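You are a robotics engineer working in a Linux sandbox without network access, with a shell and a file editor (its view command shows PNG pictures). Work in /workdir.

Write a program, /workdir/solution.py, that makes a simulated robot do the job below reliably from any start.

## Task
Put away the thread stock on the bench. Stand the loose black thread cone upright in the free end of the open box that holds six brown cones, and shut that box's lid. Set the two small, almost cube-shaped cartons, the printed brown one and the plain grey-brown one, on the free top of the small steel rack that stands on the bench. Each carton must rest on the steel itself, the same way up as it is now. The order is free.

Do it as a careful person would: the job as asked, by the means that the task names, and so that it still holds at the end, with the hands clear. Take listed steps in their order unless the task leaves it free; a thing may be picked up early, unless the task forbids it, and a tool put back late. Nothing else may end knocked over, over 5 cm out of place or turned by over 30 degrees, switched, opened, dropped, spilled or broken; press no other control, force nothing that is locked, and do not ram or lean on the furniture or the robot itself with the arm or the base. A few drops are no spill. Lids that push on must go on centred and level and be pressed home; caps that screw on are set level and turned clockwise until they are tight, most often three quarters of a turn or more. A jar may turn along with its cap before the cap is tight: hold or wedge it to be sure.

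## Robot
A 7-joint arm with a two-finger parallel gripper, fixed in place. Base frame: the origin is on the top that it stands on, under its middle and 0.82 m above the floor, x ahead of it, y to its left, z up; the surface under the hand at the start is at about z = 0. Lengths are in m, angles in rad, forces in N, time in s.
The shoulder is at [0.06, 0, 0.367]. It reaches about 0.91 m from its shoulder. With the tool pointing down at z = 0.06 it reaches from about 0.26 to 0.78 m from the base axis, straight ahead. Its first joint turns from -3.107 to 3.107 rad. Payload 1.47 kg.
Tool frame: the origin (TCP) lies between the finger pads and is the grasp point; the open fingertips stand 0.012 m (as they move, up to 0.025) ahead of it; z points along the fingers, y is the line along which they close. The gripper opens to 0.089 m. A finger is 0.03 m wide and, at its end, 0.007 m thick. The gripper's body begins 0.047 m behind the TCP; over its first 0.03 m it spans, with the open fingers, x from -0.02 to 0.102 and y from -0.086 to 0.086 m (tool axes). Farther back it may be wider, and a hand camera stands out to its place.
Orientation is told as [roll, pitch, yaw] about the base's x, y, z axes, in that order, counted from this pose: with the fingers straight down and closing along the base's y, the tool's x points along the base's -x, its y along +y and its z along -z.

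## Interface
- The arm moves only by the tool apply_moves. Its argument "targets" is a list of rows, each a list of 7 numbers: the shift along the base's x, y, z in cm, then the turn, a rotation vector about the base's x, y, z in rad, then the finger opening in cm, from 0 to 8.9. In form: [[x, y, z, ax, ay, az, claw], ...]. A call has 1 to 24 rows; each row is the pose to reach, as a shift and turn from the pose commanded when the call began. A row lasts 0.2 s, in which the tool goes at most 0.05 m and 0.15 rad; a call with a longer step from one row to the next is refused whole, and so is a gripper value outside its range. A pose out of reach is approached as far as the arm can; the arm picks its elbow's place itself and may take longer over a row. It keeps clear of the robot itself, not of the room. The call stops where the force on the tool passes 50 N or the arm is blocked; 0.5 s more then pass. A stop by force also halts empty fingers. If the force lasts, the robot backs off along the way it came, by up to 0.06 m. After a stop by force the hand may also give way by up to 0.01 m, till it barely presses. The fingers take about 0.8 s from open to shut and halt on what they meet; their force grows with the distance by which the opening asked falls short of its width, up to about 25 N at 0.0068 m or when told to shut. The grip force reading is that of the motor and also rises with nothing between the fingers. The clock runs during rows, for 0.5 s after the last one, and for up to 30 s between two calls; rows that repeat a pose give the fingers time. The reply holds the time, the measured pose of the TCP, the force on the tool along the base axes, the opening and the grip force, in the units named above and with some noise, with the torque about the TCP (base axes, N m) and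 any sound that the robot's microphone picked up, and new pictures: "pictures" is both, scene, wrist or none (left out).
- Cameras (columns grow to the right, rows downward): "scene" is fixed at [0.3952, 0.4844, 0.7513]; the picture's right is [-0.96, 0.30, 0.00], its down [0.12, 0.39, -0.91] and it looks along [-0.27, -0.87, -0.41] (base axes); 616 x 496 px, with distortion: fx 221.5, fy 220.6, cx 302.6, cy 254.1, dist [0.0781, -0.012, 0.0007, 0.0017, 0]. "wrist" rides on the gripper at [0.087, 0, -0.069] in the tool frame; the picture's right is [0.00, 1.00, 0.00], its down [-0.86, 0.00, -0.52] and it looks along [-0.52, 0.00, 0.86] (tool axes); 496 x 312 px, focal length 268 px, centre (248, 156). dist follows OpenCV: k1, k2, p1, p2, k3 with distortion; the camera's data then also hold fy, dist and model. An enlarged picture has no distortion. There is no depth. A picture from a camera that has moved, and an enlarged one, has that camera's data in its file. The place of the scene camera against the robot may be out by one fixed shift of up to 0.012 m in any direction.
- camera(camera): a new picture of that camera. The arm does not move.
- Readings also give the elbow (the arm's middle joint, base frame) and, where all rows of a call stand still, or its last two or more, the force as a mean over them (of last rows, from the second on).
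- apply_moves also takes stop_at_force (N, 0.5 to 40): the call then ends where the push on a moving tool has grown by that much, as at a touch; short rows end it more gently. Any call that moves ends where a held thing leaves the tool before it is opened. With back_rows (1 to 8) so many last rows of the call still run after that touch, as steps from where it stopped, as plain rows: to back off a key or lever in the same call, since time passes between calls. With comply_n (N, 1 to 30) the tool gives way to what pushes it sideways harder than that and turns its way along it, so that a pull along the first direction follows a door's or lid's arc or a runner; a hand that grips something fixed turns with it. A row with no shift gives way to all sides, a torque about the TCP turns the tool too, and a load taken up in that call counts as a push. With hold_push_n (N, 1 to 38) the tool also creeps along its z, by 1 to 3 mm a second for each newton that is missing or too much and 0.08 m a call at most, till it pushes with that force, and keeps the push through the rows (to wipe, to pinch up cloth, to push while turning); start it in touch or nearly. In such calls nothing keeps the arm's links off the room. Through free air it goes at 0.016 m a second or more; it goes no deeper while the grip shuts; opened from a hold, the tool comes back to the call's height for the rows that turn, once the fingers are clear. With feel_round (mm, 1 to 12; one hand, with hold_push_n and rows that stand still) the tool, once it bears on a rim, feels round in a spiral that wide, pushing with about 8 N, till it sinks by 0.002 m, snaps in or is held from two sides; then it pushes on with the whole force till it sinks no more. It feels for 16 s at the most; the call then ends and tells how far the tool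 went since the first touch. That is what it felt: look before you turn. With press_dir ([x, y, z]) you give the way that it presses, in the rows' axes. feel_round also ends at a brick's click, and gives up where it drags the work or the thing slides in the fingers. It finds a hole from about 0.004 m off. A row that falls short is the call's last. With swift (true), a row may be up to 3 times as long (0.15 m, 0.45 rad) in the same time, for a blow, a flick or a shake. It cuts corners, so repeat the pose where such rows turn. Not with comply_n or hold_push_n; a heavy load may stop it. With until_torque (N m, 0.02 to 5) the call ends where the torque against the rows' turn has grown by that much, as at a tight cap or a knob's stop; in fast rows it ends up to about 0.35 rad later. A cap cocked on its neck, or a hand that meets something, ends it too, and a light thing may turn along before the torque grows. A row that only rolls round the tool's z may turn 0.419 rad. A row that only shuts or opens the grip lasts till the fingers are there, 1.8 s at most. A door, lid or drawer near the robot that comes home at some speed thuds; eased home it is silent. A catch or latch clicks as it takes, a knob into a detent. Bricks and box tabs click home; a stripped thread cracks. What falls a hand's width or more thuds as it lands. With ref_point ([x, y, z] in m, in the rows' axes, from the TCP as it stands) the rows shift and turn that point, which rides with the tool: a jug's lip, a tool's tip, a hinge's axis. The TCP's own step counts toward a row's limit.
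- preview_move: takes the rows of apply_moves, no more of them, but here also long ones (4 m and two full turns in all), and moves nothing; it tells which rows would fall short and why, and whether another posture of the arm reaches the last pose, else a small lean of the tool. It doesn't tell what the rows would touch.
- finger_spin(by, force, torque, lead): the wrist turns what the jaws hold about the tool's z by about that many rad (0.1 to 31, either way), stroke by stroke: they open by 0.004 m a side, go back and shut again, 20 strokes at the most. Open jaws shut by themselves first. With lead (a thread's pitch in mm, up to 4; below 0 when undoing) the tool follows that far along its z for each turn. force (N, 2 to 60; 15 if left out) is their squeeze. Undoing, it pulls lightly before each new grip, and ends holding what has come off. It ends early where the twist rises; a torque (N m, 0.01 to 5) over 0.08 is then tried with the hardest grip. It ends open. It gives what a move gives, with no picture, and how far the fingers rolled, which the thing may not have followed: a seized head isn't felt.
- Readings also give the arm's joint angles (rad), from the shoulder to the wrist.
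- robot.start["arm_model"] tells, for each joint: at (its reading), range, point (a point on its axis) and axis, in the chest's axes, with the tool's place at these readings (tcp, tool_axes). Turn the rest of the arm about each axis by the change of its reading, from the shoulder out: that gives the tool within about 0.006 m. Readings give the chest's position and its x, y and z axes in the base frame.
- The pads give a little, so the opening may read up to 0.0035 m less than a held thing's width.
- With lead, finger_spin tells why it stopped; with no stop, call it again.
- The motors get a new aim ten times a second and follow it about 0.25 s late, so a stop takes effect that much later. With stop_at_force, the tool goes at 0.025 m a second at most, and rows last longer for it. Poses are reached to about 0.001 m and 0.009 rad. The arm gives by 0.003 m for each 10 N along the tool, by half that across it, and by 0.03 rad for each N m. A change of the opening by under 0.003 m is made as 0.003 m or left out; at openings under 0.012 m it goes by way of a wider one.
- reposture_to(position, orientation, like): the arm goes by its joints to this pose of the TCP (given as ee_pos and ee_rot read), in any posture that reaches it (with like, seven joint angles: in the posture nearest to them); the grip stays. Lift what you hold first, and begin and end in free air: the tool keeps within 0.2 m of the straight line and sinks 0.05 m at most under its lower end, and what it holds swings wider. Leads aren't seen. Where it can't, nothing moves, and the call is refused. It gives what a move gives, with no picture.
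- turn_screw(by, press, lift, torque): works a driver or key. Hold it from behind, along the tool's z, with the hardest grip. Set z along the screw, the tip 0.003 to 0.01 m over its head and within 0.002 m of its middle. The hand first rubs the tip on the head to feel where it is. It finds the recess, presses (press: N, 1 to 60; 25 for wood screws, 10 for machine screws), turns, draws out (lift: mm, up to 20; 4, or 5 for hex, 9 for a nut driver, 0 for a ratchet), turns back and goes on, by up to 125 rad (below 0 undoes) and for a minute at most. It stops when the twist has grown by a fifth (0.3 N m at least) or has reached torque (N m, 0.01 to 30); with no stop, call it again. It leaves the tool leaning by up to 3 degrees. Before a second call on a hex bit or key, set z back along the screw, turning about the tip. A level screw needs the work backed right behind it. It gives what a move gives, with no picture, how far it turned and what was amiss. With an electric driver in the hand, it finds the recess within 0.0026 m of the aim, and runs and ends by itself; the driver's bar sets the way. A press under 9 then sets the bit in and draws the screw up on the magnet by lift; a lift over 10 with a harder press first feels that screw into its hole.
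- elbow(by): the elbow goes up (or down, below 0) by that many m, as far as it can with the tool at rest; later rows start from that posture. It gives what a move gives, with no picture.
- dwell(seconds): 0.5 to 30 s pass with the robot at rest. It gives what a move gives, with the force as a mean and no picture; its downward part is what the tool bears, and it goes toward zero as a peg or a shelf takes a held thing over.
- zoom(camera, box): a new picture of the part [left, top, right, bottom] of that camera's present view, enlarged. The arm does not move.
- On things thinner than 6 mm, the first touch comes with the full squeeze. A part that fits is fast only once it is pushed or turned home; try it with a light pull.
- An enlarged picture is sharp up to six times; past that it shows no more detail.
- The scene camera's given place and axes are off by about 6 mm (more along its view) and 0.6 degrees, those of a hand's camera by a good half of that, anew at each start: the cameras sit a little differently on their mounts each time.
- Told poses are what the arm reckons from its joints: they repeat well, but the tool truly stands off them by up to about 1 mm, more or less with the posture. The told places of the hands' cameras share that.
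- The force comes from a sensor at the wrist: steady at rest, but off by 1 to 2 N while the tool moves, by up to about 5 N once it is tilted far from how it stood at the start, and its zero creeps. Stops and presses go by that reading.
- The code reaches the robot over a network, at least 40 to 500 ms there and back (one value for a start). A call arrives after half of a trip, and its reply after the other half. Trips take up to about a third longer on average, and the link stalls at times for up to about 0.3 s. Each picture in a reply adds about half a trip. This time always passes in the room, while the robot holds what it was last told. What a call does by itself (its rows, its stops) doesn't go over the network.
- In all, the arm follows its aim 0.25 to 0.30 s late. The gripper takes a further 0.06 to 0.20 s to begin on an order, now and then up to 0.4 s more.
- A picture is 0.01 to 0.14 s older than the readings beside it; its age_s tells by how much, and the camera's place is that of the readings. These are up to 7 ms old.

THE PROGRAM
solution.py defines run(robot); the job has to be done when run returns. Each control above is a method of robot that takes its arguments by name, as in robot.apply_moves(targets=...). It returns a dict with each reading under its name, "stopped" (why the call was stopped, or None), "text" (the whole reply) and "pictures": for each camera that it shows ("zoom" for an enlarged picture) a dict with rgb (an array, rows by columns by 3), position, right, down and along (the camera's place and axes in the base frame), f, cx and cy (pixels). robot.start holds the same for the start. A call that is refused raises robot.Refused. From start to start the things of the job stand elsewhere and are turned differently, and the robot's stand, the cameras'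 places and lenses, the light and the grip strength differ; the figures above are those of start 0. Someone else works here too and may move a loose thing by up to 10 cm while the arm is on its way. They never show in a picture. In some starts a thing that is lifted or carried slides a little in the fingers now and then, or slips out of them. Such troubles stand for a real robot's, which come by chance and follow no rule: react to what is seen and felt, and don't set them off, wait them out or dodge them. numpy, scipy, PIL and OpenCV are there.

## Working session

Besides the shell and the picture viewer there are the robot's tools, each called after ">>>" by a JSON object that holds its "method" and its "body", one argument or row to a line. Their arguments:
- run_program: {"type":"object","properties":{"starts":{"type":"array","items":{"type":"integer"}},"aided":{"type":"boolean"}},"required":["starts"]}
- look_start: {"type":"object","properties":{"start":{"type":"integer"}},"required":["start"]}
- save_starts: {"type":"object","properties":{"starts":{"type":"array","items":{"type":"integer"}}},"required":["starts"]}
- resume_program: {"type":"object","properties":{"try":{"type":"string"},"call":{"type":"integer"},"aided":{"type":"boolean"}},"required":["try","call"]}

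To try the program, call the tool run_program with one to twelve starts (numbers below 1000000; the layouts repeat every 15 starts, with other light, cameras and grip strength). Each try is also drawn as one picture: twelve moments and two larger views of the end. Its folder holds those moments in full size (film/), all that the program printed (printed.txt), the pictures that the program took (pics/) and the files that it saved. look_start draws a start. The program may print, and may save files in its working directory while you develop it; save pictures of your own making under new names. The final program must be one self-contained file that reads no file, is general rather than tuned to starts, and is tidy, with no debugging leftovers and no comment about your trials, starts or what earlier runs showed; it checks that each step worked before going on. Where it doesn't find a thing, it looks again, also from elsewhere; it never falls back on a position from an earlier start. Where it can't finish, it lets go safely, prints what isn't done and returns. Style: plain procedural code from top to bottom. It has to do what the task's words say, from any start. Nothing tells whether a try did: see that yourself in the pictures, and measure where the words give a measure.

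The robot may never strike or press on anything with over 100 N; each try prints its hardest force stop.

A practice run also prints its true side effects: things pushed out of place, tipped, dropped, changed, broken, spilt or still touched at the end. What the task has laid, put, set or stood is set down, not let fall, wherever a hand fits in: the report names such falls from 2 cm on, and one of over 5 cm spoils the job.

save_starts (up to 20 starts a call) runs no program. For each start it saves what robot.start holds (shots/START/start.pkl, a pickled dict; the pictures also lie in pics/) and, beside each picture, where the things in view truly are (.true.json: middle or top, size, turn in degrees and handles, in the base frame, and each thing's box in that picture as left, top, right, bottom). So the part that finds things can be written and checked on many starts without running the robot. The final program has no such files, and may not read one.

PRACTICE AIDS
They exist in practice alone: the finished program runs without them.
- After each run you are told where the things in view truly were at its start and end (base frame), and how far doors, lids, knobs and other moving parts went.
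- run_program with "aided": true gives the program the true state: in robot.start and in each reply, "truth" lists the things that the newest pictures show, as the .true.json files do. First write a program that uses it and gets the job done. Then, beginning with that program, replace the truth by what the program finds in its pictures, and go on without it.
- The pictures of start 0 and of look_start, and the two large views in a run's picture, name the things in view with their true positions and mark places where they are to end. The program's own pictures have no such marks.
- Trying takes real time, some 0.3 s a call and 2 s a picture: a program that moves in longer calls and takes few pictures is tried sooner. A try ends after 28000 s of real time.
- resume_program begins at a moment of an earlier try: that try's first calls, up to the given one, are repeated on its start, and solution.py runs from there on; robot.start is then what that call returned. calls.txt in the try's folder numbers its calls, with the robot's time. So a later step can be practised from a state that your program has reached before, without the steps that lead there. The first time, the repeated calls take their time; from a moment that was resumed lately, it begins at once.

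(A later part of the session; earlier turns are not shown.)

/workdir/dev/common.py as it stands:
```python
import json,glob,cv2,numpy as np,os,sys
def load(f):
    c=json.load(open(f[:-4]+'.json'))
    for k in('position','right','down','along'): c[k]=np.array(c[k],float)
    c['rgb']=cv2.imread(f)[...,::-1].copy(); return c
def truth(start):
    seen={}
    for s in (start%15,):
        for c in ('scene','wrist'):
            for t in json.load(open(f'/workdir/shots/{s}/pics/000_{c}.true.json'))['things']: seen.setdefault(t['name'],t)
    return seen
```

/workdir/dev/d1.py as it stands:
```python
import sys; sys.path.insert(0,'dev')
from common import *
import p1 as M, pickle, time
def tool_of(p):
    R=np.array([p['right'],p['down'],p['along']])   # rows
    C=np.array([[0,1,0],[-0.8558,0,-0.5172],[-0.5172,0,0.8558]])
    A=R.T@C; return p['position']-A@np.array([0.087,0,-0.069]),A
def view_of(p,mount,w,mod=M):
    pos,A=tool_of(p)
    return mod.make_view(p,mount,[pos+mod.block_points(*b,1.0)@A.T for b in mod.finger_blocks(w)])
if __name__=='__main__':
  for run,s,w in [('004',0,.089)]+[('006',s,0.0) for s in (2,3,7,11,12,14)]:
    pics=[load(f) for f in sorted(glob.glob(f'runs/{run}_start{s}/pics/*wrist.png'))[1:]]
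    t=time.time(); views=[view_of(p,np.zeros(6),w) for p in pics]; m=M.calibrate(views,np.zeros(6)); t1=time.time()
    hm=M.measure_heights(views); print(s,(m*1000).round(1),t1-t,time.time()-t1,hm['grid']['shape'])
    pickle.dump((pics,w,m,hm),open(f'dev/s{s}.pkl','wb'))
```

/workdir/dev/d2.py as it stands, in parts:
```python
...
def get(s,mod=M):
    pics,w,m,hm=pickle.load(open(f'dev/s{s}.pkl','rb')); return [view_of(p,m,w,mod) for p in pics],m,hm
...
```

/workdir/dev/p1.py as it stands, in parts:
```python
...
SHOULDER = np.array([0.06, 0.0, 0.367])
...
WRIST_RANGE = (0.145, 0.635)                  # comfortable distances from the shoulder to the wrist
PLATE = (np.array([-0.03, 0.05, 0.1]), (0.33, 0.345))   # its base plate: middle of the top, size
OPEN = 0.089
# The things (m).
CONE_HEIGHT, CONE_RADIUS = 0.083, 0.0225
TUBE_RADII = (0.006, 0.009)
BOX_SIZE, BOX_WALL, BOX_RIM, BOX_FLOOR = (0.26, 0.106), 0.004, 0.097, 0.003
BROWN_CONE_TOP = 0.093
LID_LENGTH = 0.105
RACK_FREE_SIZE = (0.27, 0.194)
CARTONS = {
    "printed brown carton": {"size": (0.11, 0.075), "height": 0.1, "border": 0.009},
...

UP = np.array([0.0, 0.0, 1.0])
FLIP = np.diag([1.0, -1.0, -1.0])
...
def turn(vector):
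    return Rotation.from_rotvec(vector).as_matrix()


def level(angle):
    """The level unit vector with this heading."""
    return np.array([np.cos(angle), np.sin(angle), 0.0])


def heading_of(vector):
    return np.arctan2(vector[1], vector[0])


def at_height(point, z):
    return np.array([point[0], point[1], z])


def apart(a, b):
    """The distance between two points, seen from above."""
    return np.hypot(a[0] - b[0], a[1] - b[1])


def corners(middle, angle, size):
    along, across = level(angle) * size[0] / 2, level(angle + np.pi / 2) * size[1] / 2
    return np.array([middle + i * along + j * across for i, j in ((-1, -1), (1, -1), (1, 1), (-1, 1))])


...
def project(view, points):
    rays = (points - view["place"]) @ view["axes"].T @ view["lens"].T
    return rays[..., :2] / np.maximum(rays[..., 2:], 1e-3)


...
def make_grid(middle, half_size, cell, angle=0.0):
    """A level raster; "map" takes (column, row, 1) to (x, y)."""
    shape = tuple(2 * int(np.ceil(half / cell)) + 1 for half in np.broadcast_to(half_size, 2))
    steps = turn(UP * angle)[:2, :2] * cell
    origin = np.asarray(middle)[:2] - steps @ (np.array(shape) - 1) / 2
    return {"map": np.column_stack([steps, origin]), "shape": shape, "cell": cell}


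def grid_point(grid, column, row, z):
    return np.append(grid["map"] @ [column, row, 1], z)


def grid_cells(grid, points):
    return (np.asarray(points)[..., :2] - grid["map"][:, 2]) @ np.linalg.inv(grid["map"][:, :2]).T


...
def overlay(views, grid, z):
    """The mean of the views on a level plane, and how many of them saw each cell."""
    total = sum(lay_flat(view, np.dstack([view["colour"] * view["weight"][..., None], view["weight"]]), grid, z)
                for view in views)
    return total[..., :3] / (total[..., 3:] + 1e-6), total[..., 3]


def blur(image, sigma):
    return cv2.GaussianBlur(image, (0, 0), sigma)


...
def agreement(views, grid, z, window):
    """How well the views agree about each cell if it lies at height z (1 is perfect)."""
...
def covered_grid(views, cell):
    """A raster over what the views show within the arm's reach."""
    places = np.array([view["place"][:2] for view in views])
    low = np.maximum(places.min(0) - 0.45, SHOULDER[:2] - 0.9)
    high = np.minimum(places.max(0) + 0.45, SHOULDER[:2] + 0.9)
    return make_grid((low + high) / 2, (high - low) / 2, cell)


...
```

View /workdir/v/a.png

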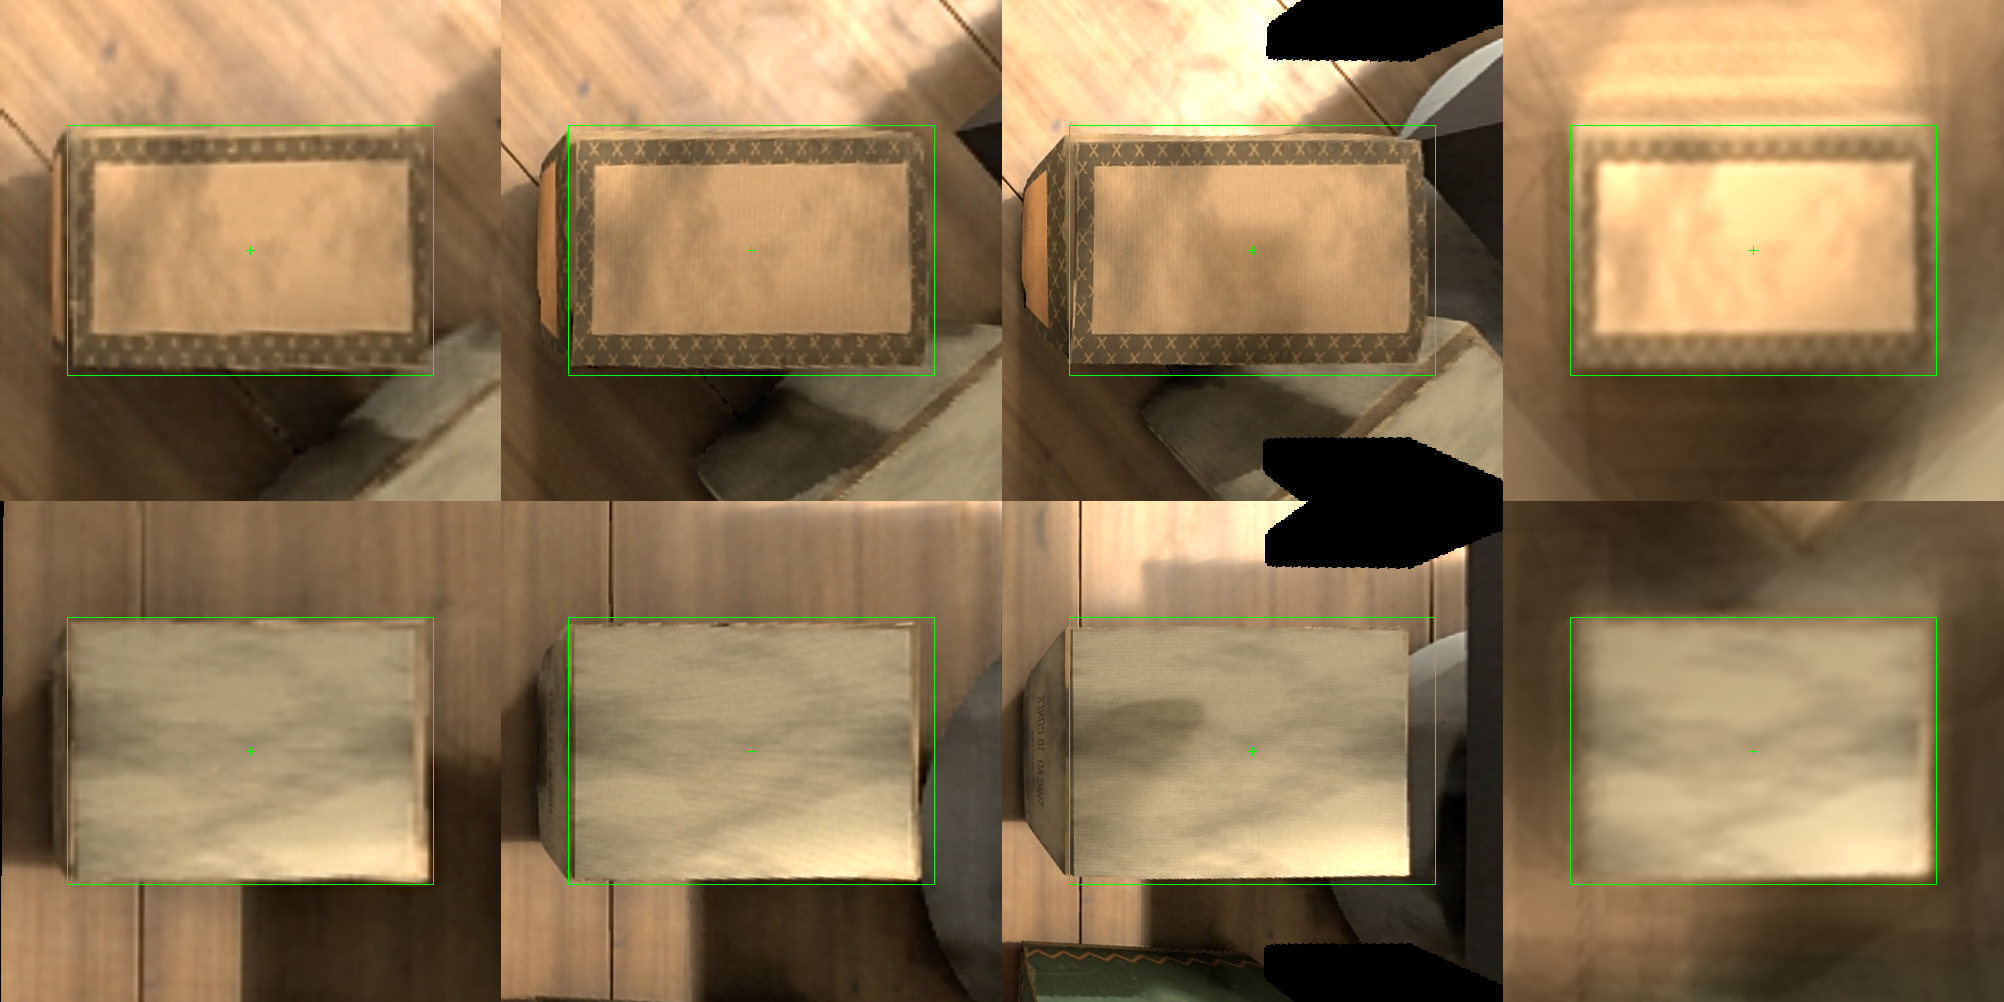

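```bash
cd /workdir; python3 - <<'E'
s=open('dev/p1.py').read()
s=s.replace('PLATE = (np.array([-0.03, 0.05, 0.1]), (0.33, 0.345))   # its base plate: middle of the top, size','PLATE_TOP, PLATE_SIZE = np.array([0.002, 0.043, 0.1]), (0.276, 0.348)   # the plate that carries the arm')
a=s.index('CARTONS = {'); b=s.index('UP = ')
s=s[:a]+'''TOP_SAG = 0.004                               # a carton's top edges lie this much under its middle
CARTONS = {
    "printed brown carton": {"size": (0.11, 0.075), "height": 0.1, "outlines": ((0.109, 0.072), (0.096, 0.052))},
    "plain grey carton": {"size": (0.11, 0.08), "height": 0.085, "outlines": ((0.106, 0.078),)},
}

'''+s[b:]
open('dev/p1.py','w').write(s)
E
cat > dev/p2.py <<'E'


# ---------------------------------------------------------------- finding things

def peaks(score, spacing, floor, count):
    """(column, row, value) of the strongest local maxima."""
    rows, columns = np.nonzero((score >= ndimage.maximum_filter(score, spacing)) & (score > floor))
    found = []
    for k in np.argsort(-score[rows, columns]):
        if len(found) < count and all(np.hypot(columns[k] - c, rows[k] - r) > spacing / 2 for c, r, _ in found):
            found.append((columns[k], rows[k], float(score[rows[k], columns[k]])))
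    return found


def fit_rectangle(views, near, angles, outlines, reach, cell):
    """The place and angle at which these concentric outlines best meet edges at near's height."""
    grid = make_grid(near, reach * 1.42 + np.hypot(*outlines[0]) / 2 + 0.01, cell)
    colour, seen = overlay(views, grid, near[2])
    colour = blur(colour, max(0.001 / cell, 0.6))
    valid = cv2.erode(np.float32(seen > 0.05), np.ones((3, 3)), iterations=int(np.ceil(0.003 / cell)))
    slopes = [cv2.Sobel(colour, -1, 1 - k, k) / (8 * cell) * 0.005 * valid[..., None] for k in (0, 1)]
    best = {"score": -1.0}
    for angle in angles:
        local = make_grid(near, np.array(outlines[0]) / 2 + reach + 0.004, cell, angle)
        to_grid = np.column_stack([turn(UP * angle)[:2, :2], grid_cells(grid, local["map"][:, 2])])
        middle, window = (np.array(local["shape"]) - 1) / 2, (2 * int(reach / cell) + 1,) * 2
        halves = []
        for axis in (0, 1):
            normal = level(angle + axis * np.pi / 2)
            slope = cv2.warpAffine(np.dstack([slopes[0] * float(normal[0]) + slopes[1] * float(normal[1]), valid]),
                                   to_grid, local["shape"], flags=cv2.INTER_LINEAR | cv2.WARP_INVERSE_MAP)
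            for size in outlines:
                run_length = 2 * int(size[1 - axis] * 0.22 / cell) + 1
                mean = cv2.blur(slope, (1, run_length) if axis == 0 else (run_length, 1))
                step = np.linalg.norm(mean[..., :3], axis=2) / np.maximum(mean[..., 3], 0.5)
                strength = step / (step + 0.2)
                for side in (-0.5, 0.5):
                    for half in (-0.24, 0.24):
                        shift = np.array([side, half] if axis == 0 else [half, side]) * size / cell
                        halves.append(cv2.getRectSubPix(strength, window, tuple(middle + shift)))
        _, score, _, spot = cv2.minMaxLoc(np.mean(halves, 0))
        if score > best["score"]:
            column, row = middle + spot - (np.array(window) - 1) / 2
            best = {"score": score, "top": grid_point(local, column, row, near[2]), "angle": angle}
    return best


def find_rectangle(views, near, outlines, reach, angle=None, spread=np.pi / 2):
    """A rough fit within reach and spread, then a fine one."""
    angles = (angle or 0.0) + np.arange(-spread, spread + 1e-6, np.radians(3))
    rough = fit_rectangle(views, near, angles, outlines, reach, 0.0015)
    return fit_rectangle(views, rough["top"], rough["angle"] + np.radians(np.arange(-3, 3.1, 0.5)), outlines, 0.003, 0.0005)


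def mean_colour(views, top, angle, size):
    colour, seen = overlay(views, make_grid(top, np.array(size) / 2, 0.002, angle), top[2])
    return np.median(colour[seen > 0.05], 0) if (seen > 0.05).any() else np.zeros(3)


def share_at(heights, z, tolerance):
    """For each cell of the height map, 1 if it is trusted to lie at height z."""
    return np.float32((abs(heights["height"] - z) < tolerance) & (heights["trust"] > 0.3))


def mean_inside(grid, image, top, angle, size):
    inside = np.zeros(image.shape, np.uint8)
    cv2.fillConvexPoly(inside, grid_cells(grid, corners(top, angle, size)).round().astype(np.int32), 1)
    return float(image[inside > 0].mean()) if inside.any() else 0.0


def find_rings(views, grid, z, floor, count):
    """The open tops of cone tubes at height z: a light ring round a darker hole."""
    colour, seen = overlay(views, grid, z)
    ticks = np.arange(-int(0.013 / grid["cell"]), int(0.013 / grid["cell"]) + 1) * grid["cell"]
    radii = np.hypot(*np.meshgrid(ticks, ticks))
    ring = np.exp(-((radii - np.mean(TUBE_RADII)) / 0.003) ** 2).astype(np.float32)
    light = np.ascontiguousarray(colour[..., 0])
    match = cv2.matchTemplate(cv2.copyMakeBorder(light, *[len(ticks) // 2] * 4, cv2.BORDER_REPLICATE), ring,
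                              cv2.TM_CCOEFF_NORMED)
    contrast = cv2.filter2D(light, -1, (ring - ring.mean()) / (ring * (ring - ring.mean())).sum())
    match *= np.clip(contrast / 0.25, 0, 1) * cv2.erode(np.float32(seen > 0.05), np.ones(ring.shape))
    return [(grid_point(grid, column, row, z), value) for column, row, value in peaks(match, len(ticks), floor, count)]


def line_strength(views, start, end):
    """How clearly the views show an edge along this line (0 to 1)."""
    strengths = []
    for view in views:
        pixels = project(view, np.linspace(start, end, 40)[4:-4])
        run = pixels[-1] - pixels[0]
        normal = np.array([-run[1], run[0]]) / (np.linalg.norm(run) + 1e-9)
        sides = np.float32([pixels - 1.5 * normal, pixels + 1.5 * normal])
        valid = cv2.remap(view["weight"], sides, None, cv2.INTER_LINEAR).min(0) > 0.05
        if valid.sum() >= 12 and np.linalg.norm(run) > 12:
            colours = cv2.remap(view["colour"], sides, None, cv2.INTER_LINEAR)
            step = np.linalg.norm((colours[1] - colours[0])[valid].mean(0))
            strengths.append(step / (step + 0.2))
    return np.mean(strengths) if strengths else 0.0
E
cat dev/p1.py dev/p2.py > dev/main.py; sed -i 's/import p1 as M/import main as M/' dev/d1.py
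cat > dev/d4.py <<'E'
import sys; sys.path.insert(0,'dev')
from d2 import *
np.set_printoptions(precision=3,suppress=True,linewidth=200)
for s in (0,2,3,7,11,12,14):
    views,m,hm=get(s); T=truth(s); print('==',s)
    for name,tn in zip(M.CARTONS,('Sitarvik thread box','grey thread box')):
        k=M.CARTONS[name]; z=k['height']-M.TOP_SAG; sh=M.share_at(hm,k['height']-0.002,0.009)
        t=time.time()
        for c,r,val in M.peaks(cv2.blur(sh,(19,19)),19,0.45,8):
            f=M.find_rectangle(views,M.grid_point(hm['grid'],c,r,z),k['outlines'],0.03)
            e=f['top'][:2]-T[tn]['centre'][:2]; ins=M.mean_inside(hm['grid'],sh,f['top'],f['angle'],k['size']); big=M.mean_inside(hm['grid'],sh,f['top'],f['angle'],np.array(k['size'])+0.08)
            ok=np.linalg.norm(e)<0.01
            if ok or f['score']>0.4: print(name[:7],'OK ' if ok else '   ',f"{val:.2f} score {f['score']:.2f} in {ins:.2f} big {big:.2f}",(e*1000).round(1) if ok else f['top'][:2],round((np.degrees(f['angle'])-T[tn]['yaw']+45)%90-45,1),M.mean_colour(views,f['top'],f['angle'],(0.08,0.045)))
    g=M.covered_grid(views,0.0015)
    R=M.find_rings(views,g,0.083,0.3,12); c=np.array(T['thread cone']['centre'][:2])
    print('rings83',[(round(v,2),'*%.1f'%(np.linalg.norm(p[:2]-c)*1000) if np.linalg.norm(p[:2]-c)<0.01 else '') for p,v in R])
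    R=M.find_rings(views,g,0.093,0.3,12); print('rings93',[round(v,2) for p,v in R])
E
python3 dev/d4.py
```

```text
== 0
printed     1.00 score 0.62 in 0.99 big 0.74 [ 0.683 -0.551] -37.0 [ 5.423 -0.014  0.003]
printed     1.00 score 0.62 in 0.99 big 0.74 [ 0.683 -0.551] -37.5 [ 5.423 -0.013  0.003]
printed     1.00 score 0.56 in 0.92 big 0.53 [ 0.745 -0.528] -37.5 [5.445 0.002 0.005]
printed OK  0.97 score 0.72 in 0.93 big 0.32 [-1.3  0.5] -0.5 [4.722 0.533 0.094]
printed     0.65 score 0.63 in 0.59 big 0.36 [ 0.559 -0.255] -41.0 [3.76  0.492 0.025]
plain g OK  0.98 score 0.73 in 0.94 big 0.41 [-0.   1.5] 0.0 [4.535 0.33  0.123]
plain g OK  0.95 score 0.73 in 0.94 big 0.42 [-0.   1.5] 0.0 [4.535 0.33  0.123]
plain g     0.93 score 0.64 in 0.82 big 0.37 [ 0.544 -0.275] 1.0 [3.771 0.489 0.012]
plain g     0.90 score 0.59 in 0.69 big 0.37 [ 0.535 -0.263] -1.0 [3.794 0.504 0.028]
rings83 [(0.77, ''), (0.74, '*1.5'), (0.73, ''), (0.7, ''), (0.7, ''), (0.7, ''), (0.69, ''), (0.64, ''), (0.56, ''), (0.56, ''), (0.53, ''), (0.53, '')]
rings93 [0.85, 0.85, 0.82, 0.81, 0.77, 0.74, 0.57, 0.56, 0.53, 0.51, 0.5, 0.5]
== 2
printed     1.00 score 0.64 in 0.99 big 0.79 [ 0.683 -0.549] -8.5 [ 5.293 -0.042  0.021]
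printed     1.00 score 0.64 in 0.99 big 0.79 [ 0.683 -0.549] -8.5 [ 5.294 -0.042  0.021]
printed     1.00 score 0.62 in 0.99 big 0.68 [ 0.726 -0.546] -7.0 [ 5.259 -0.053  0.02 ]
printed     1.00 score 0.61 in 0.99 big 0.76 [ 0.696 -0.548] -7.0 [ 5.277 -0.046  0.021]
printed OK  0.94 score 0.71 in 0.94 big 0.30 [-1.   1.6] 0.0 [4.635 0.495 0.106]
plain g OK  1.00 score 0.75 in 0.90 big 0.34 [-0.7  2. ] 1.0 [4.534 0.305 0.143]
plain g     0.82 score 0.68 in 0.76 big 0.47 [ 0.555 -0.262] -1.0 [3.502 0.431 0.027]
plain g     0.80 score 0.67 in 0.80 big 0.51 [ 0.527 -0.276] 0.0 [3.471 0.433 0.02 ]
rings83 [(0.79, ''), (0.77, ''), (0.77, ''), (0.75, ''), (0.74, ''), (0.73, ''), (0.66, '*2.3'), (0.59, ''), (0.59, ''), (0.58, ''), (0.56, ''), (0.54, '')]
rings93 [0.82, 0.81, 0.81, 0.78, 0.77, 0.73, 0.64, 0.58, 0.57, 0.56, 0.56, 0.54]
== 3
printed OK  1.00 score 0.59 in 0.93 big 0.30 [ 2.2 -0.8] 0.0 [4.909 0.258 0.067]
printed     0.67 score 0.59 in 0.59 big 0.30 [0.27 0.77] 0.0 [4.094 0.204 0.06 ]
printed     0.57 score 0.57 in 0.54 big 0.38 [0.257 0.738] 0.0 [3.928 0.188 0.003]
plain g OK  0.98 score 0.62 in 0.95 big 0.39 [ 1.8 -0.2] -1.0 [4.951 0.074 0.099]
plain g     0.88 score 0.64 in 0.73 big 0.51 [0.277 0.747] 30.0 [ 4.023  0.187 -0.002]
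rings83 [(0.82, ''), (0.78, ''), (0.75, ''), (0.73, ''), (0.72, ''), (0.72, '*1.3'), (0.68, ''), (0.52, ''), (0.52, ''), (0.51, ''), (0.5, ''), (0.49, '')]
rings93 [0.84, 0.81, 0.8, 0.77, 0.75, 0.74, 0.72, 0.51, 0.5, 0.49, 0.49, 0.48]
== 7
printed     1.00 score 0.52 in 0.88 big 0.60 [0.555 0.327] 21.0 [ 5.264 -0.067 -0.007]
printed     1.00 score 0.52 in 1.00 big 0.70 [0.533 0.39 ] 23.5 [ 5.255 -0.068 -0.01 ]
printed     1.00 score 0.58 in 1.00 big 0.81 [0.551 0.381] 19.5 [ 5.267 -0.075 -0.009]
printed     1.00 score 0.51 in 1.00 big 0.69 [0.531 0.42 ] 16.0 [ 5.255 -0.069 -0.009]
printed     1.00 score 0.57 in 1.00 big 0.80 [0.548 0.424] 20.5 [ 5.235 -0.083 -0.012]
printed OK  0.92 score 0.71 in 0.85 big 0.33 [0.8 1.4] 0.0 [4.742 0.464 0.073]
plain g OK  1.00 score 0.65 in 0.97 big 0.38 [0.6 1.7] -0.5 [4.706 0.278 0.113]
plain g     0.94 score 0.64 in 0.75 big 0.37 [0.266 0.206] 9.0 [3.527 0.394 0.022]
plain g     0.91 score 0.66 in 0.73 big 0.40 [0.278 0.25 ] 10.0 [3.576 0.373 0.004]
rings83 [(0.76, ''), (0.73, ''), (0.72, ''), (0.72, ''), (0.68, ''), (0.66, '*0.7'), (0.64, ''), (0.56, ''), (0.54, ''), (0.54, ''), (0.53, ''), (0.53, '')]
rings93 [0.91, 0.9, 0.89, 0.86, 0.84, 0.82, 0.58, 0.55, 0.55, 0.53, 0.53, 0.51]
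== 11
printed     1.00 score 0.58 in 0.95 big 0.75 [ 0.677 -0.549] 8.5 [ 5.543 -0.091  0.031]
printed     1.00 score 0.51 in 0.98 big 0.69 [ 0.687 -0.53 ] 9.5 [ 5.545 -0.08   0.03 ]
printed OK  1.00 score 0.68 in 0.97 big 0.34 [-1.9  0.6] -1.0 [4.88  0.366 0.075]
printed     0.54 score 0.51 in 0.34 big 0.27 [ 0.4   -0.256] 3.5 [3.988 0.591 0.167]
printed     0.52 score 0.64 in 0.44 big 0.28 [ 0.553 -0.252] 4.0 [3.856 0.313 0.018]
plain g OK  1.00 score 0.75 in 0.88 big 0.40 [-1.2  1.6] 1.0 [4.802 0.177 0.109]
plain g     0.89 score 0.69 in 0.87 big 0.55 [ 0.524 -0.276] 0.0 [3.742 0.322 0.01 ]
plain g     0.50 score 0.40 in 0.31 big 0.22 [ 0.088 -0.094] 0.0 [ 4.126 -0.075  0.006]
rings83 [(0.85, ''), (0.84, ''), (0.82, ''), (0.81, ''), (0.81, ''), (0.79, ''), (0.78, '*3.7'), (0.62, ''), (0.58, ''), (0.58, ''), (0.58, ''), (0.56, '')]
rings93 [0.88, 0.88, 0.86, 0.79, 0.78, 0.77, 0.71, 0.61, 0.61, 0.58, 0.57, 0.5]
== 12
printed     1.00 score 0.47 in 1.00 big 0.82 [ 0.624 -0.551] 4.5 [ 5.105 -0.151  0.002]
printed     1.00 score 0.51 in 1.00 big 0.79 [ 0.646 -0.549] 5.0 [ 5.113 -0.152  0.001]
printed     1.00 score 0.51 in 0.99 big 0.77 [ 0.675 -0.547] 4.5 [ 5.101 -0.157  0.   ]
printed     1.00 score 0.50 in 1.00 big 0.79 [ 0.646 -0.549] 5.0 [ 5.114 -0.152  0.001]
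printed     1.00 score 0.45 in 0.95 big 0.61 [ 0.704 -0.53 ] 4.5 [ 5.112 -0.145  0.003]
printed OK  0.94 score 0.61 in 0.91 big 0.28 [-0.3  0.9] 0.5 [4.434 0.377 0.087]
printed     0.60 score 0.48 in 0.42 big 0.21 [ 0.333 -0.27 ] -0.5 [3.585 0.586 0.169]
plain g OK  0.99 score 0.73 in 0.94 big 0.41 [1.  0.3] -0.5 [4.542 0.191 0.122]
plain g     0.91 score 0.64 in 0.74 big 0.44 [ 0.485 -0.275] -43.5 [3.567 0.299 0.044]
plain g     0.89 score 0.67 in 0.84 big 0.48 [ 0.493 -0.277] -43.0 [3.381 0.291 0.024]
rings83 [(0.89, ''), (0.86, '*1.9'), (0.85, ''), (0.85, ''), (0.82, ''), (0.81, ''), (0.79, ''), (0.53, ''), (0.51, ''), (0.51, ''), (0.49, ''), (0.49, '')]
rings93 [0.91, 0.9, 0.88, 0.84, 0.83, 0.83, 0.81, 0.56, 0.51, 0.5, 0.48, 0.48]
== 14
printed     1.00 score 0.46 in 0.95 big 0.72 [ 0.7   -0.553] 13.5 [ 5.169 -0.081 -0.008]
printed     1.00 score 0.46 in 0.95 big 0.71 [ 0.701 -0.552] 13.0 [ 5.168 -0.081 -0.008]
printed OK  0.96 score 0.59 in 0.93 big 0.30 [ 1.8 -0.4] -1.0 [4.684 0.463 0.075]
printed     0.66 score 0.64 in 0.57 big 0.41 [ 0.56  -0.256] 8.0 [3.654 0.384 0.013]
printed     0.59 score 0.48 in 0.38 big 0.32 [ 0.405 -0.256] 7.0 [3.612 0.688 0.175]
plain g OK  1.00 score 0.64 in 0.88 big 0.38 [-0.5  1.3] 1.5 [4.383 0.263 0.112]
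plain g     0.92 score 0.68 in 0.83 big 0.44 [ 0.546 -0.277] 0.0 [ 3.523  0.387 -0.001]
rings83 [(0.86, ''), (0.85, ''), (0.84, ''), (0.83, '*1.9'), (0.83, ''), (0.79, ''), (0.78, ''), (0.59, ''), (0.5, ''), (0.49, ''), (0.49, ''), (0.47, '')]
rings93 [0.89, 0.88, 0.87, 0.85, 0.82, 0.8, 0.79, 0.58, 0.52, 0.48, 0.47, 0.47]
```

```bash
cd /workdir; cat > dev/p3.py <<'E'


def surface_height(views, top, angle, size, span):
    """The height within span of top's at which the views agree best about this patch, and how well."""
    grid = make_grid(top, np.array(size) / 2, 0.002, angle)
    levels = top[2] + np.arange(-span, span + 1e-6, 0.001)
    scores = [agreement(views, grid, z, (5, 5)).mean() for z in levels]
    return levels[np.argmax(scores)], max(scores)


def box_outlines():
    return BOX_SIZE, tuple(np.array(BOX_SIZE) - 2 * BOX_WALL)


def hinge_of(box):
    return box["top"] - box["front"] * BOX_SIZE[1] / 2


def lid_strength(views, box, angle):
    """How clearly the views show the outline of a lid that stands open by this angle."""
    along = np.cross(UP, box["front"]) * BOX_SIZE[0] / 2
    out = (box["front"] * np.cos(angle) + UP * np.sin(angle)) * LID_LENGTH
    left, right = hinge_of(box) - along, hinge_of(box) + along
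    return np.mean([line_strength(views, a, b) for a, b in
                    ((left, left + out), (right, right + out), (left + out, right + out))])


def find_box(views):
    """The open box: a tight group of cone tubes, the rim round them, and the lid on one long side."""
    rings = find_rings(views, covered_grid(views, 0.0015), BROWN_CONE_TOP, 0.62, 14)
    groups = [[ring for ring in rings if apart(ring[0], (a + b) / 2) < 0.063] for a, _ in rings for b, _ in rings]
    group = max(groups, key=lambda members: sum(value for _, value in members), default=[])
    if len(group) < 5:
        return None
    tubes = np.array([point for point, _ in group])
    long_way = heading_of(np.linalg.svd(tubes - tubes.mean(0))[2][0])
    box = find_rectangle(views, at_height(tubes.mean(0), BOX_RIM), box_outlines(), 0.065, long_way, 0.5)
    along = level(box["angle"])
    box["free_way"] = along * np.sign((box["top"] - tubes.mean(0)) @ along)
    first_cone = ((tubes - box["top"]) @ box["free_way"]).max()
    box["free_span"] = (first_cone + CONE_RADIUS, BOX_SIZE[0] / 2 - BOX_WALL)
    if box["free_span"][1] - box["free_span"][0] < 2.5 * CONE_RADIUS:
        return None
    lids = [{"front": side * np.cross(UP, along), "lid": angle}
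            for side in (-1, 1) for angle in np.radians(np.arange(70, 135, 1.5))]
    return box | max(lids, key=lambda lid: lid_strength(views, box | lid, lid["lid"]))


def inside_box(box, point, margin):
    if box is None:
        return False
    offset = turn(-UP * box["angle"]) @ (point - box["top"])
    return bool((abs(offset[:2]) < np.array(BOX_SIZE) / 2 + margin).all())


def bench_colour(views, heights):
    colour, _ = overlay(views, heights["grid"], 0.0)
    return np.median(colour[share_at(heights, 0.0, 0.003) > 0], 0)


def find_cone(views, box, bench):
    """The loose black cone: a tube at its height, outside the box, over a body darker than the bench."""
    found = []
    for top, value in find_rings(views, covered_grid(views, 0.0015), CONE_HEIGHT, 0.5, 25):
        darkness = bench[0] - mean_colour(views, at_height(top, 0.035), 0.0, (0.02, 0.02))[0]
        z, agreed = surface_height(views, top, 0.0, (0.012, 0.012), 0.015)
        if not inside_box(box, top, 0.015) and darkness > 0.15 and abs(z - CONE_HEIGHT) < 0.008:
            found.append({"top": top, "score": value + agreed + min(darkness, 0.6)})
    return max(found, key=lambda cone: cone["score"], default=None)


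def find_other_cones(views, cone):
    """The tops of the taller cones near the black one; they are too slim for the height map."""
    grid = make_grid(cone["top"], 0.22, 0.0015)
    return [top for z in np.arange(0.095, 0.125, 0.005) for top, _ in find_rings(views, grid, z, 0.55, 12)
            if apart(top, cone["top"]) > 0.04]


def find_carton(views, heights, kind, box, bench):
    """An upright carton: a lone level top of its size and height, in a cardboard colour."""
    grid, share = heights["grid"], share_at(heights, kind["height"] - TOP_SAG / 2, 0.009)
    lone = cv2.blur(share, (19, 19)) - 0.7 * cv2.blur(share, (51, 51))
    found = []
    for column, row, _ in peaks(lone, 19, 0.3, 8):
        near = grid_point(grid, column, row, kind["height"] - TOP_SAG)
        if inside_box(box, near, 0.015):
            continue
        carton = find_rectangle(views, near, kind["outlines"], 0.03)
        filled = mean_inside(grid, share, carton["top"], carton["angle"], kind["size"])
        around = mean_inside(grid, share, carton["top"], carton["angle"], np.array(kind["size"]) + 0.08)
        tint = mean_colour(views, carton["top"], carton["angle"], (0.08, 0.045)) - bench
        if filled > 0.6 and filled - around > 0.3 and kind["redness"][0] < tint[1] < kind["redness"][1] and tint[0] > -0.6:
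            found.append(carton | {"score": carton["score"] + filled - around})
    return max(found, key=lambda carton: carton["score"], default=None)


def find_rack(views, heights):
    """The rack's free top: the largest level patch well above the bench, and its edges."""
    grid = heights["grid"]
    _, z, (column, row) = max((patch.max(), z, cv2.minMaxLoc(patch)[3]) for z in np.arange(0.16, 0.34, 0.005)
                              for patch in [blur(share_at(heights, z, 0.004), 14)])
    near = grid_point(grid, column, row, z)
    near[2], _ = surface_height(views, near, 0.0, (0.1, 0.1), 0.008)
    rack = find_rectangle(views, near, (RACK_FREE_SIZE,), 0.055)
    if mean_inside(grid, share_at(heights, near[2], 0.008), rack["top"], rack["angle"], RACK_FREE_SIZE) < 0.45:
        return None
    depth, width = RACK_FREE_SIZE
    rack["front"] = level(rack["angle"]) * np.sign((SHOULDER - rack["top"]) @ level(rack["angle"]))
    raised = np.float32((heights["height"] > near[2] - 0.01) & (heights["trust"] > 0.3))
    open_way = min((side * np.cross(UP, rack["front"]) for side in (-1, 1)), key=lambda way: mean_inside(
        grid, raised, rack["top"] + way * (width / 2 + 0.06), rack["angle"], (depth * 0.7, 0.07)))
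    end, half = rack["top"] + open_way * width / 2, rack["front"] * depth / 2
    rack["top"] = rack["top"] + max((open_way * shift for shift in np.arange(-0.03, 0.03, 0.001)),
                                    key=lambda shift: line_strength(views, end + shift - half, end + shift + half))
    return rack | {"open_way": open_way}


# ---------------------------------------------------------------- clearance

def known_blocks(scene, without):
    """(middle of the top, angle, size) of everything whose shape is known."""
    blocks = [(PLATE_TOP, 0.0, PLATE_SIZE)]
    blocks += [(at_height(SHOULDER, 0.45), angle, (0.13, 0.06)) for angle in np.arange(4) * np.pi / 4]
    cones = scene["other cones"] + ([scene[CONE]["top"]] if scene[CONE] and without != CONE else [])
    blocks += [(top, angle, (0.044, 0.02)) for top in cones for angle in np.arange(4) * np.pi / 4]
    blocks += [(scene[name]["top"] + UP * TOP_SAG, scene[name]["angle"], kind["size"])
               for name, kind in CARTONS.items() if scene[name] and name != without]
    rack, box = scene["rack"], scene["box"]
    if rack:
        blocks.append((rack["top"], rack["angle"], RACK_FREE_SIZE))
        wall = rack["top"] - rack["front"] * (RACK_FREE_SIZE[0] / 2 + 0.06)
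        blocks.append((at_height(wall, 1.0), rack["angle"], (0.1, 2.0)))
    if box and box["lid"] < 0.1:
        blocks.append((box["top"], box["angle"], BOX_SIZE))
    elif box:
        (length, width), (taken, _) = BOX_SIZE, box["free_span"]
        for side in (-1, 1):
            blocks.append((box["top"] + side * box["front"] * (width - BOX_WALL) / 2, box["angle"], (length, BOX_WALL)))
        blocks.append((box["top"] + box["free_way"] * (length - BOX_WALL) / 2, box["angle"], (BOX_WALL, width)))
        blocks.append((box["top"] + box["free_way"] * (taken - length / 2) / 2, box["angle"], (taken + length / 2, width)))
        out = LID_LENGTH * np.cos(box["lid"])
        blocks.append((hinge_of(box) + box["front"] * out / 2 + UP * LID_LENGTH, box["angle"], (length, abs(out) + 0.004)))
    return blocks


def paint(grid, field, top, angle, size, combine):
    """Within a rectangle, replace the field by combine(field)."""
    inside = np.zeros(field.shape, np.uint8)
    outline = grid_cells(grid, corners(top, angle, size))
    cv2.fillConvexPoly(inside, (outline * 16).round().astype(np.int32), 1, shift=4)
    field[inside > 0] = combine(field[inside > 0])


def clutter_heights(scene, heights):
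    """The height map without its specks and without the things whose shape is known."""
    grid = heights["grid"]
    field = cv2.medianBlur(np.where(heights["trust"] > 0.33, heights["height"], 0).astype(np.float32), 5)
    for top, angle, size in known_blocks(scene, None):
        paint(grid, field, top, angle, np.array(size) + 0.05, lambda old: np.where(old < top[2] + 0.015, 0, old))
    paint(grid, field, PLATE_TOP, 0.0, np.array(PLATE_SIZE) + 0.02, lambda old: 0)
    if scene["box"]:
        paint(grid, field, scene["box"]["top"], scene["box"]["angle"], np.array(BOX_SIZE) + 0.02, lambda old: 0)
    field = cv2.morphologyEx(field, cv2.MORPH_OPEN, np.ones((5, 5)))
    field = cv2.erode(cv2.morphologyEx(field, cv2.MORPH_CLOSE, np.ones((9, 9))), np.ones((3, 3)))
    to_coarse = np.column_stack([np.eye(2) * ROOM["cell"] / grid["cell"], grid_cells(grid, ROOM["map"][:, 2])])
    return cv2.warpAffine(field, to_coarse, ROOM["shape"], flags=cv2.INTER_NEAREST | cv2.WARP_INVERSE_MAP)


def obstacles(scene, without=None):
    """The heights of all that is in the way, once for each margin and grown by it."""
    field = scene["clutter"].copy()
    for top, angle, size in known_blocks(scene, without):
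        paint(ROOM, field, top, angle, size, lambda old: np.maximum(old, top[2]))
    discs = [cv2.getStructuringElement(cv2.MORPH_ELLIPSE, (2 * round(m / ROOM["cell"]) + 1,) * 2) for m in MARGINS]
    return [cv2.dilate(field, disc) + margin for disc, margin in zip(discs, MARGINS)]


def clearance(fields, points, pose):
    """The widest margin that these points of the tool frame keep in a pose; below 0 if they collide."""
    points = pose[0] + points @ pose[1].T
    columns, rows = grid_cells(ROOM, points).round().astype(int).clip(0, ROOM["shape"][0] - 1).T
    for margin, field in zip(MARGINS[::-1], fields[::-1]):
        if (points[:, 2] > field[rows, columns]).all():
            return margin
    return -0.01


ROOM = make_grid(SHOULDER, 0.95, 0.002)
E
python3 - <<'E'
s=open('/workdir/dev/p1.py').read()
s=s.replace('''"outlines": ((0.109, 0.072), (0.096, 0.052))},''','''"outlines": ((0.109, 0.072), (0.096, 0.052)),
                             "redness": (-0.2, 0.4)},''').replace('''"outlines": ((0.106, 0.078),)},''','''"outlines": ((0.106, 0.078),),
                          "redness": (-0.42, 0.0)},''')
s=s.replace('CONE_HEIGHT, CONE_RADIUS','CONE = "black cone"\nCONE_HEIGHT, CONE_RADIUS')
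s=s.replace('UP = np.array','MARGINS = (0.0, 0.002, 0.004, 0.006, 0.01, 0.014, 0.02, 0.03)\nUP = np.array')
open('/workdir/dev/p1.py','w').write(s)
E
cat dev/p1.py dev/p2.py dev/p3.py > dev/main.py
cat > dev/d5.py <<'E'
import sys; sys.path.insert(0,'dev')
from d2 import *
np.set_printoptions(precision=3,suppress=True,linewidth=200)
out=[]
def err(f,p): return None if f is None else ((f['top'][:2]-p[:2])*1000).round(1)
for s in (0,2,3,7,11,12,14):
    views,m,hm=get(s); T=truth(s); t=time.time()
    sc={}; b=sc['box']=M.find_box(views); bench=M.bench_colour(views,hm); c=sc[M.CONE]=M.find_cone(views,b,bench)
    sc['other cones']=[p for p in M.find_other_cones(views,c) if not M.inside_box(b,p,0.015)]
    r=sc['rack']=M.find_rack(views,hm)
    lid=T['lid']; hp=M.hinge_of(b)
    print('==',s,'hinge',((hp-lid['pivot'])*1000).round(1),round(np.degrees(b['angle']),1),b['front'],b['free_way'],np.round(b['free_span'],3),round(np.degrees(b['lid']),1),'cone',err(c,T['thread cone']['centre']),round(c['score'],2),'rack',err(r,T['bench rack shelf']['top']),r['top'][2].round(4),round(np.degrees(r['angle']),1),r['open_way'])
    print('   ',[p.round(3).tolist() for p in sc['other cones']])
    for name,tn in zip(M.CARTONS,('Sitarvik thread box','grey thread box')):
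        k=sc[name]=M.find_carton(views,hm,M.CARTONS[name],b,bench); print('   ',name,err(k,T[tn]['centre']),k and round(k['score'],2),k and M.mean_colour(views,k['top'],k['angle'],(0.08,0.045))-bench)
    sc['clutter']=M.clutter_heights(sc,hm); F=M.obstacles(sc); print('    t',round(time.time()-t,1))
    im=cv2.applyColorMap(np.clip(F[0]/0.41*255,0,255).astype(np.uint8),cv2.COLORMAP_TURBO)[::-1]
    im=im[50:750,250:900] if s in(3,7) else im[250:950,250:900]
    out.append(cv2.resize(im,None,fx=.75,fy=.75))
out.append(out[0]*0)
cv2.imwrite('v/a.png',np.vstack([np.hstack(out[:4]),np.hstack(out[4:])]))
E
python3 dev/d5.py
```

```text
== 0 hinge [-0.2  1.3 -1. ] -0.2 [ 0.003  1.    -0.   ] [-1.     0.003 -0.   ] [0.023 0.126] 106.0 cone [-1.  1.] 2.0 rack [0.5 6. ] 0.271 -90.0 [ 1.  0. -0.]
    []
    printed brown carton [-1.1  0.6] 1.33 [-0.012  0.038  0.028]
    plain grey carton [-0.   1.5] 1.27 [-0.199 -0.165  0.057]
    t 11.0
== 2 hinge [-0.4  2.3 -1. ] 179.9 [ 0.003  1.    -0.   ] [-1.     0.003  0.   ] [0.023 0.126] 106.0 cone [-1.7  1.5] 2.1 rack [1.3 6.5] 0.269 -90.0 [ 1.  0. -0.]
    []
    printed brown carton [-1.1  1.8] 1.35 [-0.038  0.06   0.031]
    plain grey carton [-0.7  2. ] 1.3 [-0.14  -0.13   0.068]
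    t 8.3
== 3 hinge [ 1.4 -3.1 -1. ] -88.6 [-1.    -0.024  0.   ] [ 0.024 -1.     0.   ] [0.021 0.126] 104.5 cone [ -213.3 -1021.3] 1.56 rack [12.2 -0.8] 0.27 0.0 [-0.  1. -0.]
    []
    printed brown carton [ 2.2 -0.8] 1.22 [0.1   0.067 0.036]
    plain grey carton [ 1.8 -0.2] 1.19 [ 0.142 -0.118  0.068]
    t 6.7
== 7 hinge [ 0.1 -0.3 -1. ] -90.1 [-1.     0.003 -0.   ] [-0.003 -1.     0.   ] [0.023 0.126] 106.0 cone [ 0.6 -0.2] 2.11 rack [12.6  1.8] 0.269 0.0 [-0.  1. -0.]
    []
    printed brown carton [0.6 1.5] 1.23 [0.093 0.082 0.032]
    plain grey carton [0.6 1.7] 1.25 [ 0.057 -0.104  0.071]
    t 11.2
== 11 hinge [-3.8  1.6 -1. ] -180.1 [ 0.003  1.    -0.   ] [-1.     0.003  0.   ] [0.023 0.126] 106.0 cone [-3.7  0.6] 2.24 rack [-0.2  6.1] 0.268 90.0 [ 1.  0. -0.]
    []
    printed brown carton [-2.5 -0.2] 1.31 [-0.015  0.062  0.032]
    plain grey carton [-1.2  1.6] 1.23 [-0.091 -0.127  0.066]
    t 10.5
== 12 hinge [ 0.6  1.2 -1. ] -179.6 [-0.006  1.    -0.   ] [-1.    -0.006  0.   ] [0.022 0.126] 106.0 cone [-0.3  1.9] 2.19 rack [2.2 5.4] 0.269 -90.0 [ 1.  0. -0.]
    []
    printed brown carton [-0.3  0.9] 1.24 [-0.03   0.053  0.033]
    plain grey carton [1.  0.3] 1.26 [ 0.077 -0.133  0.068]
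    t 10.3
== 14 hinge [ 0.4 -2.5 -1. ] -0.1 [ 0.003  1.    -0.   ] [-1.     0.003 -0.   ] [0.021 0.126] 92.5 cone [1.5 1.3] 2.23 rack [2.  5.8] 0.272 90.0 [ 1.  0. -0.]
    []
    printed brown carton [ 1.8 -0.4] 1.21 [0.13  0.057 0.03 ]
    plain grey carton [-0.5  1.3] 1.14 [-0.171 -0.143  0.067]
    t 9.7
```

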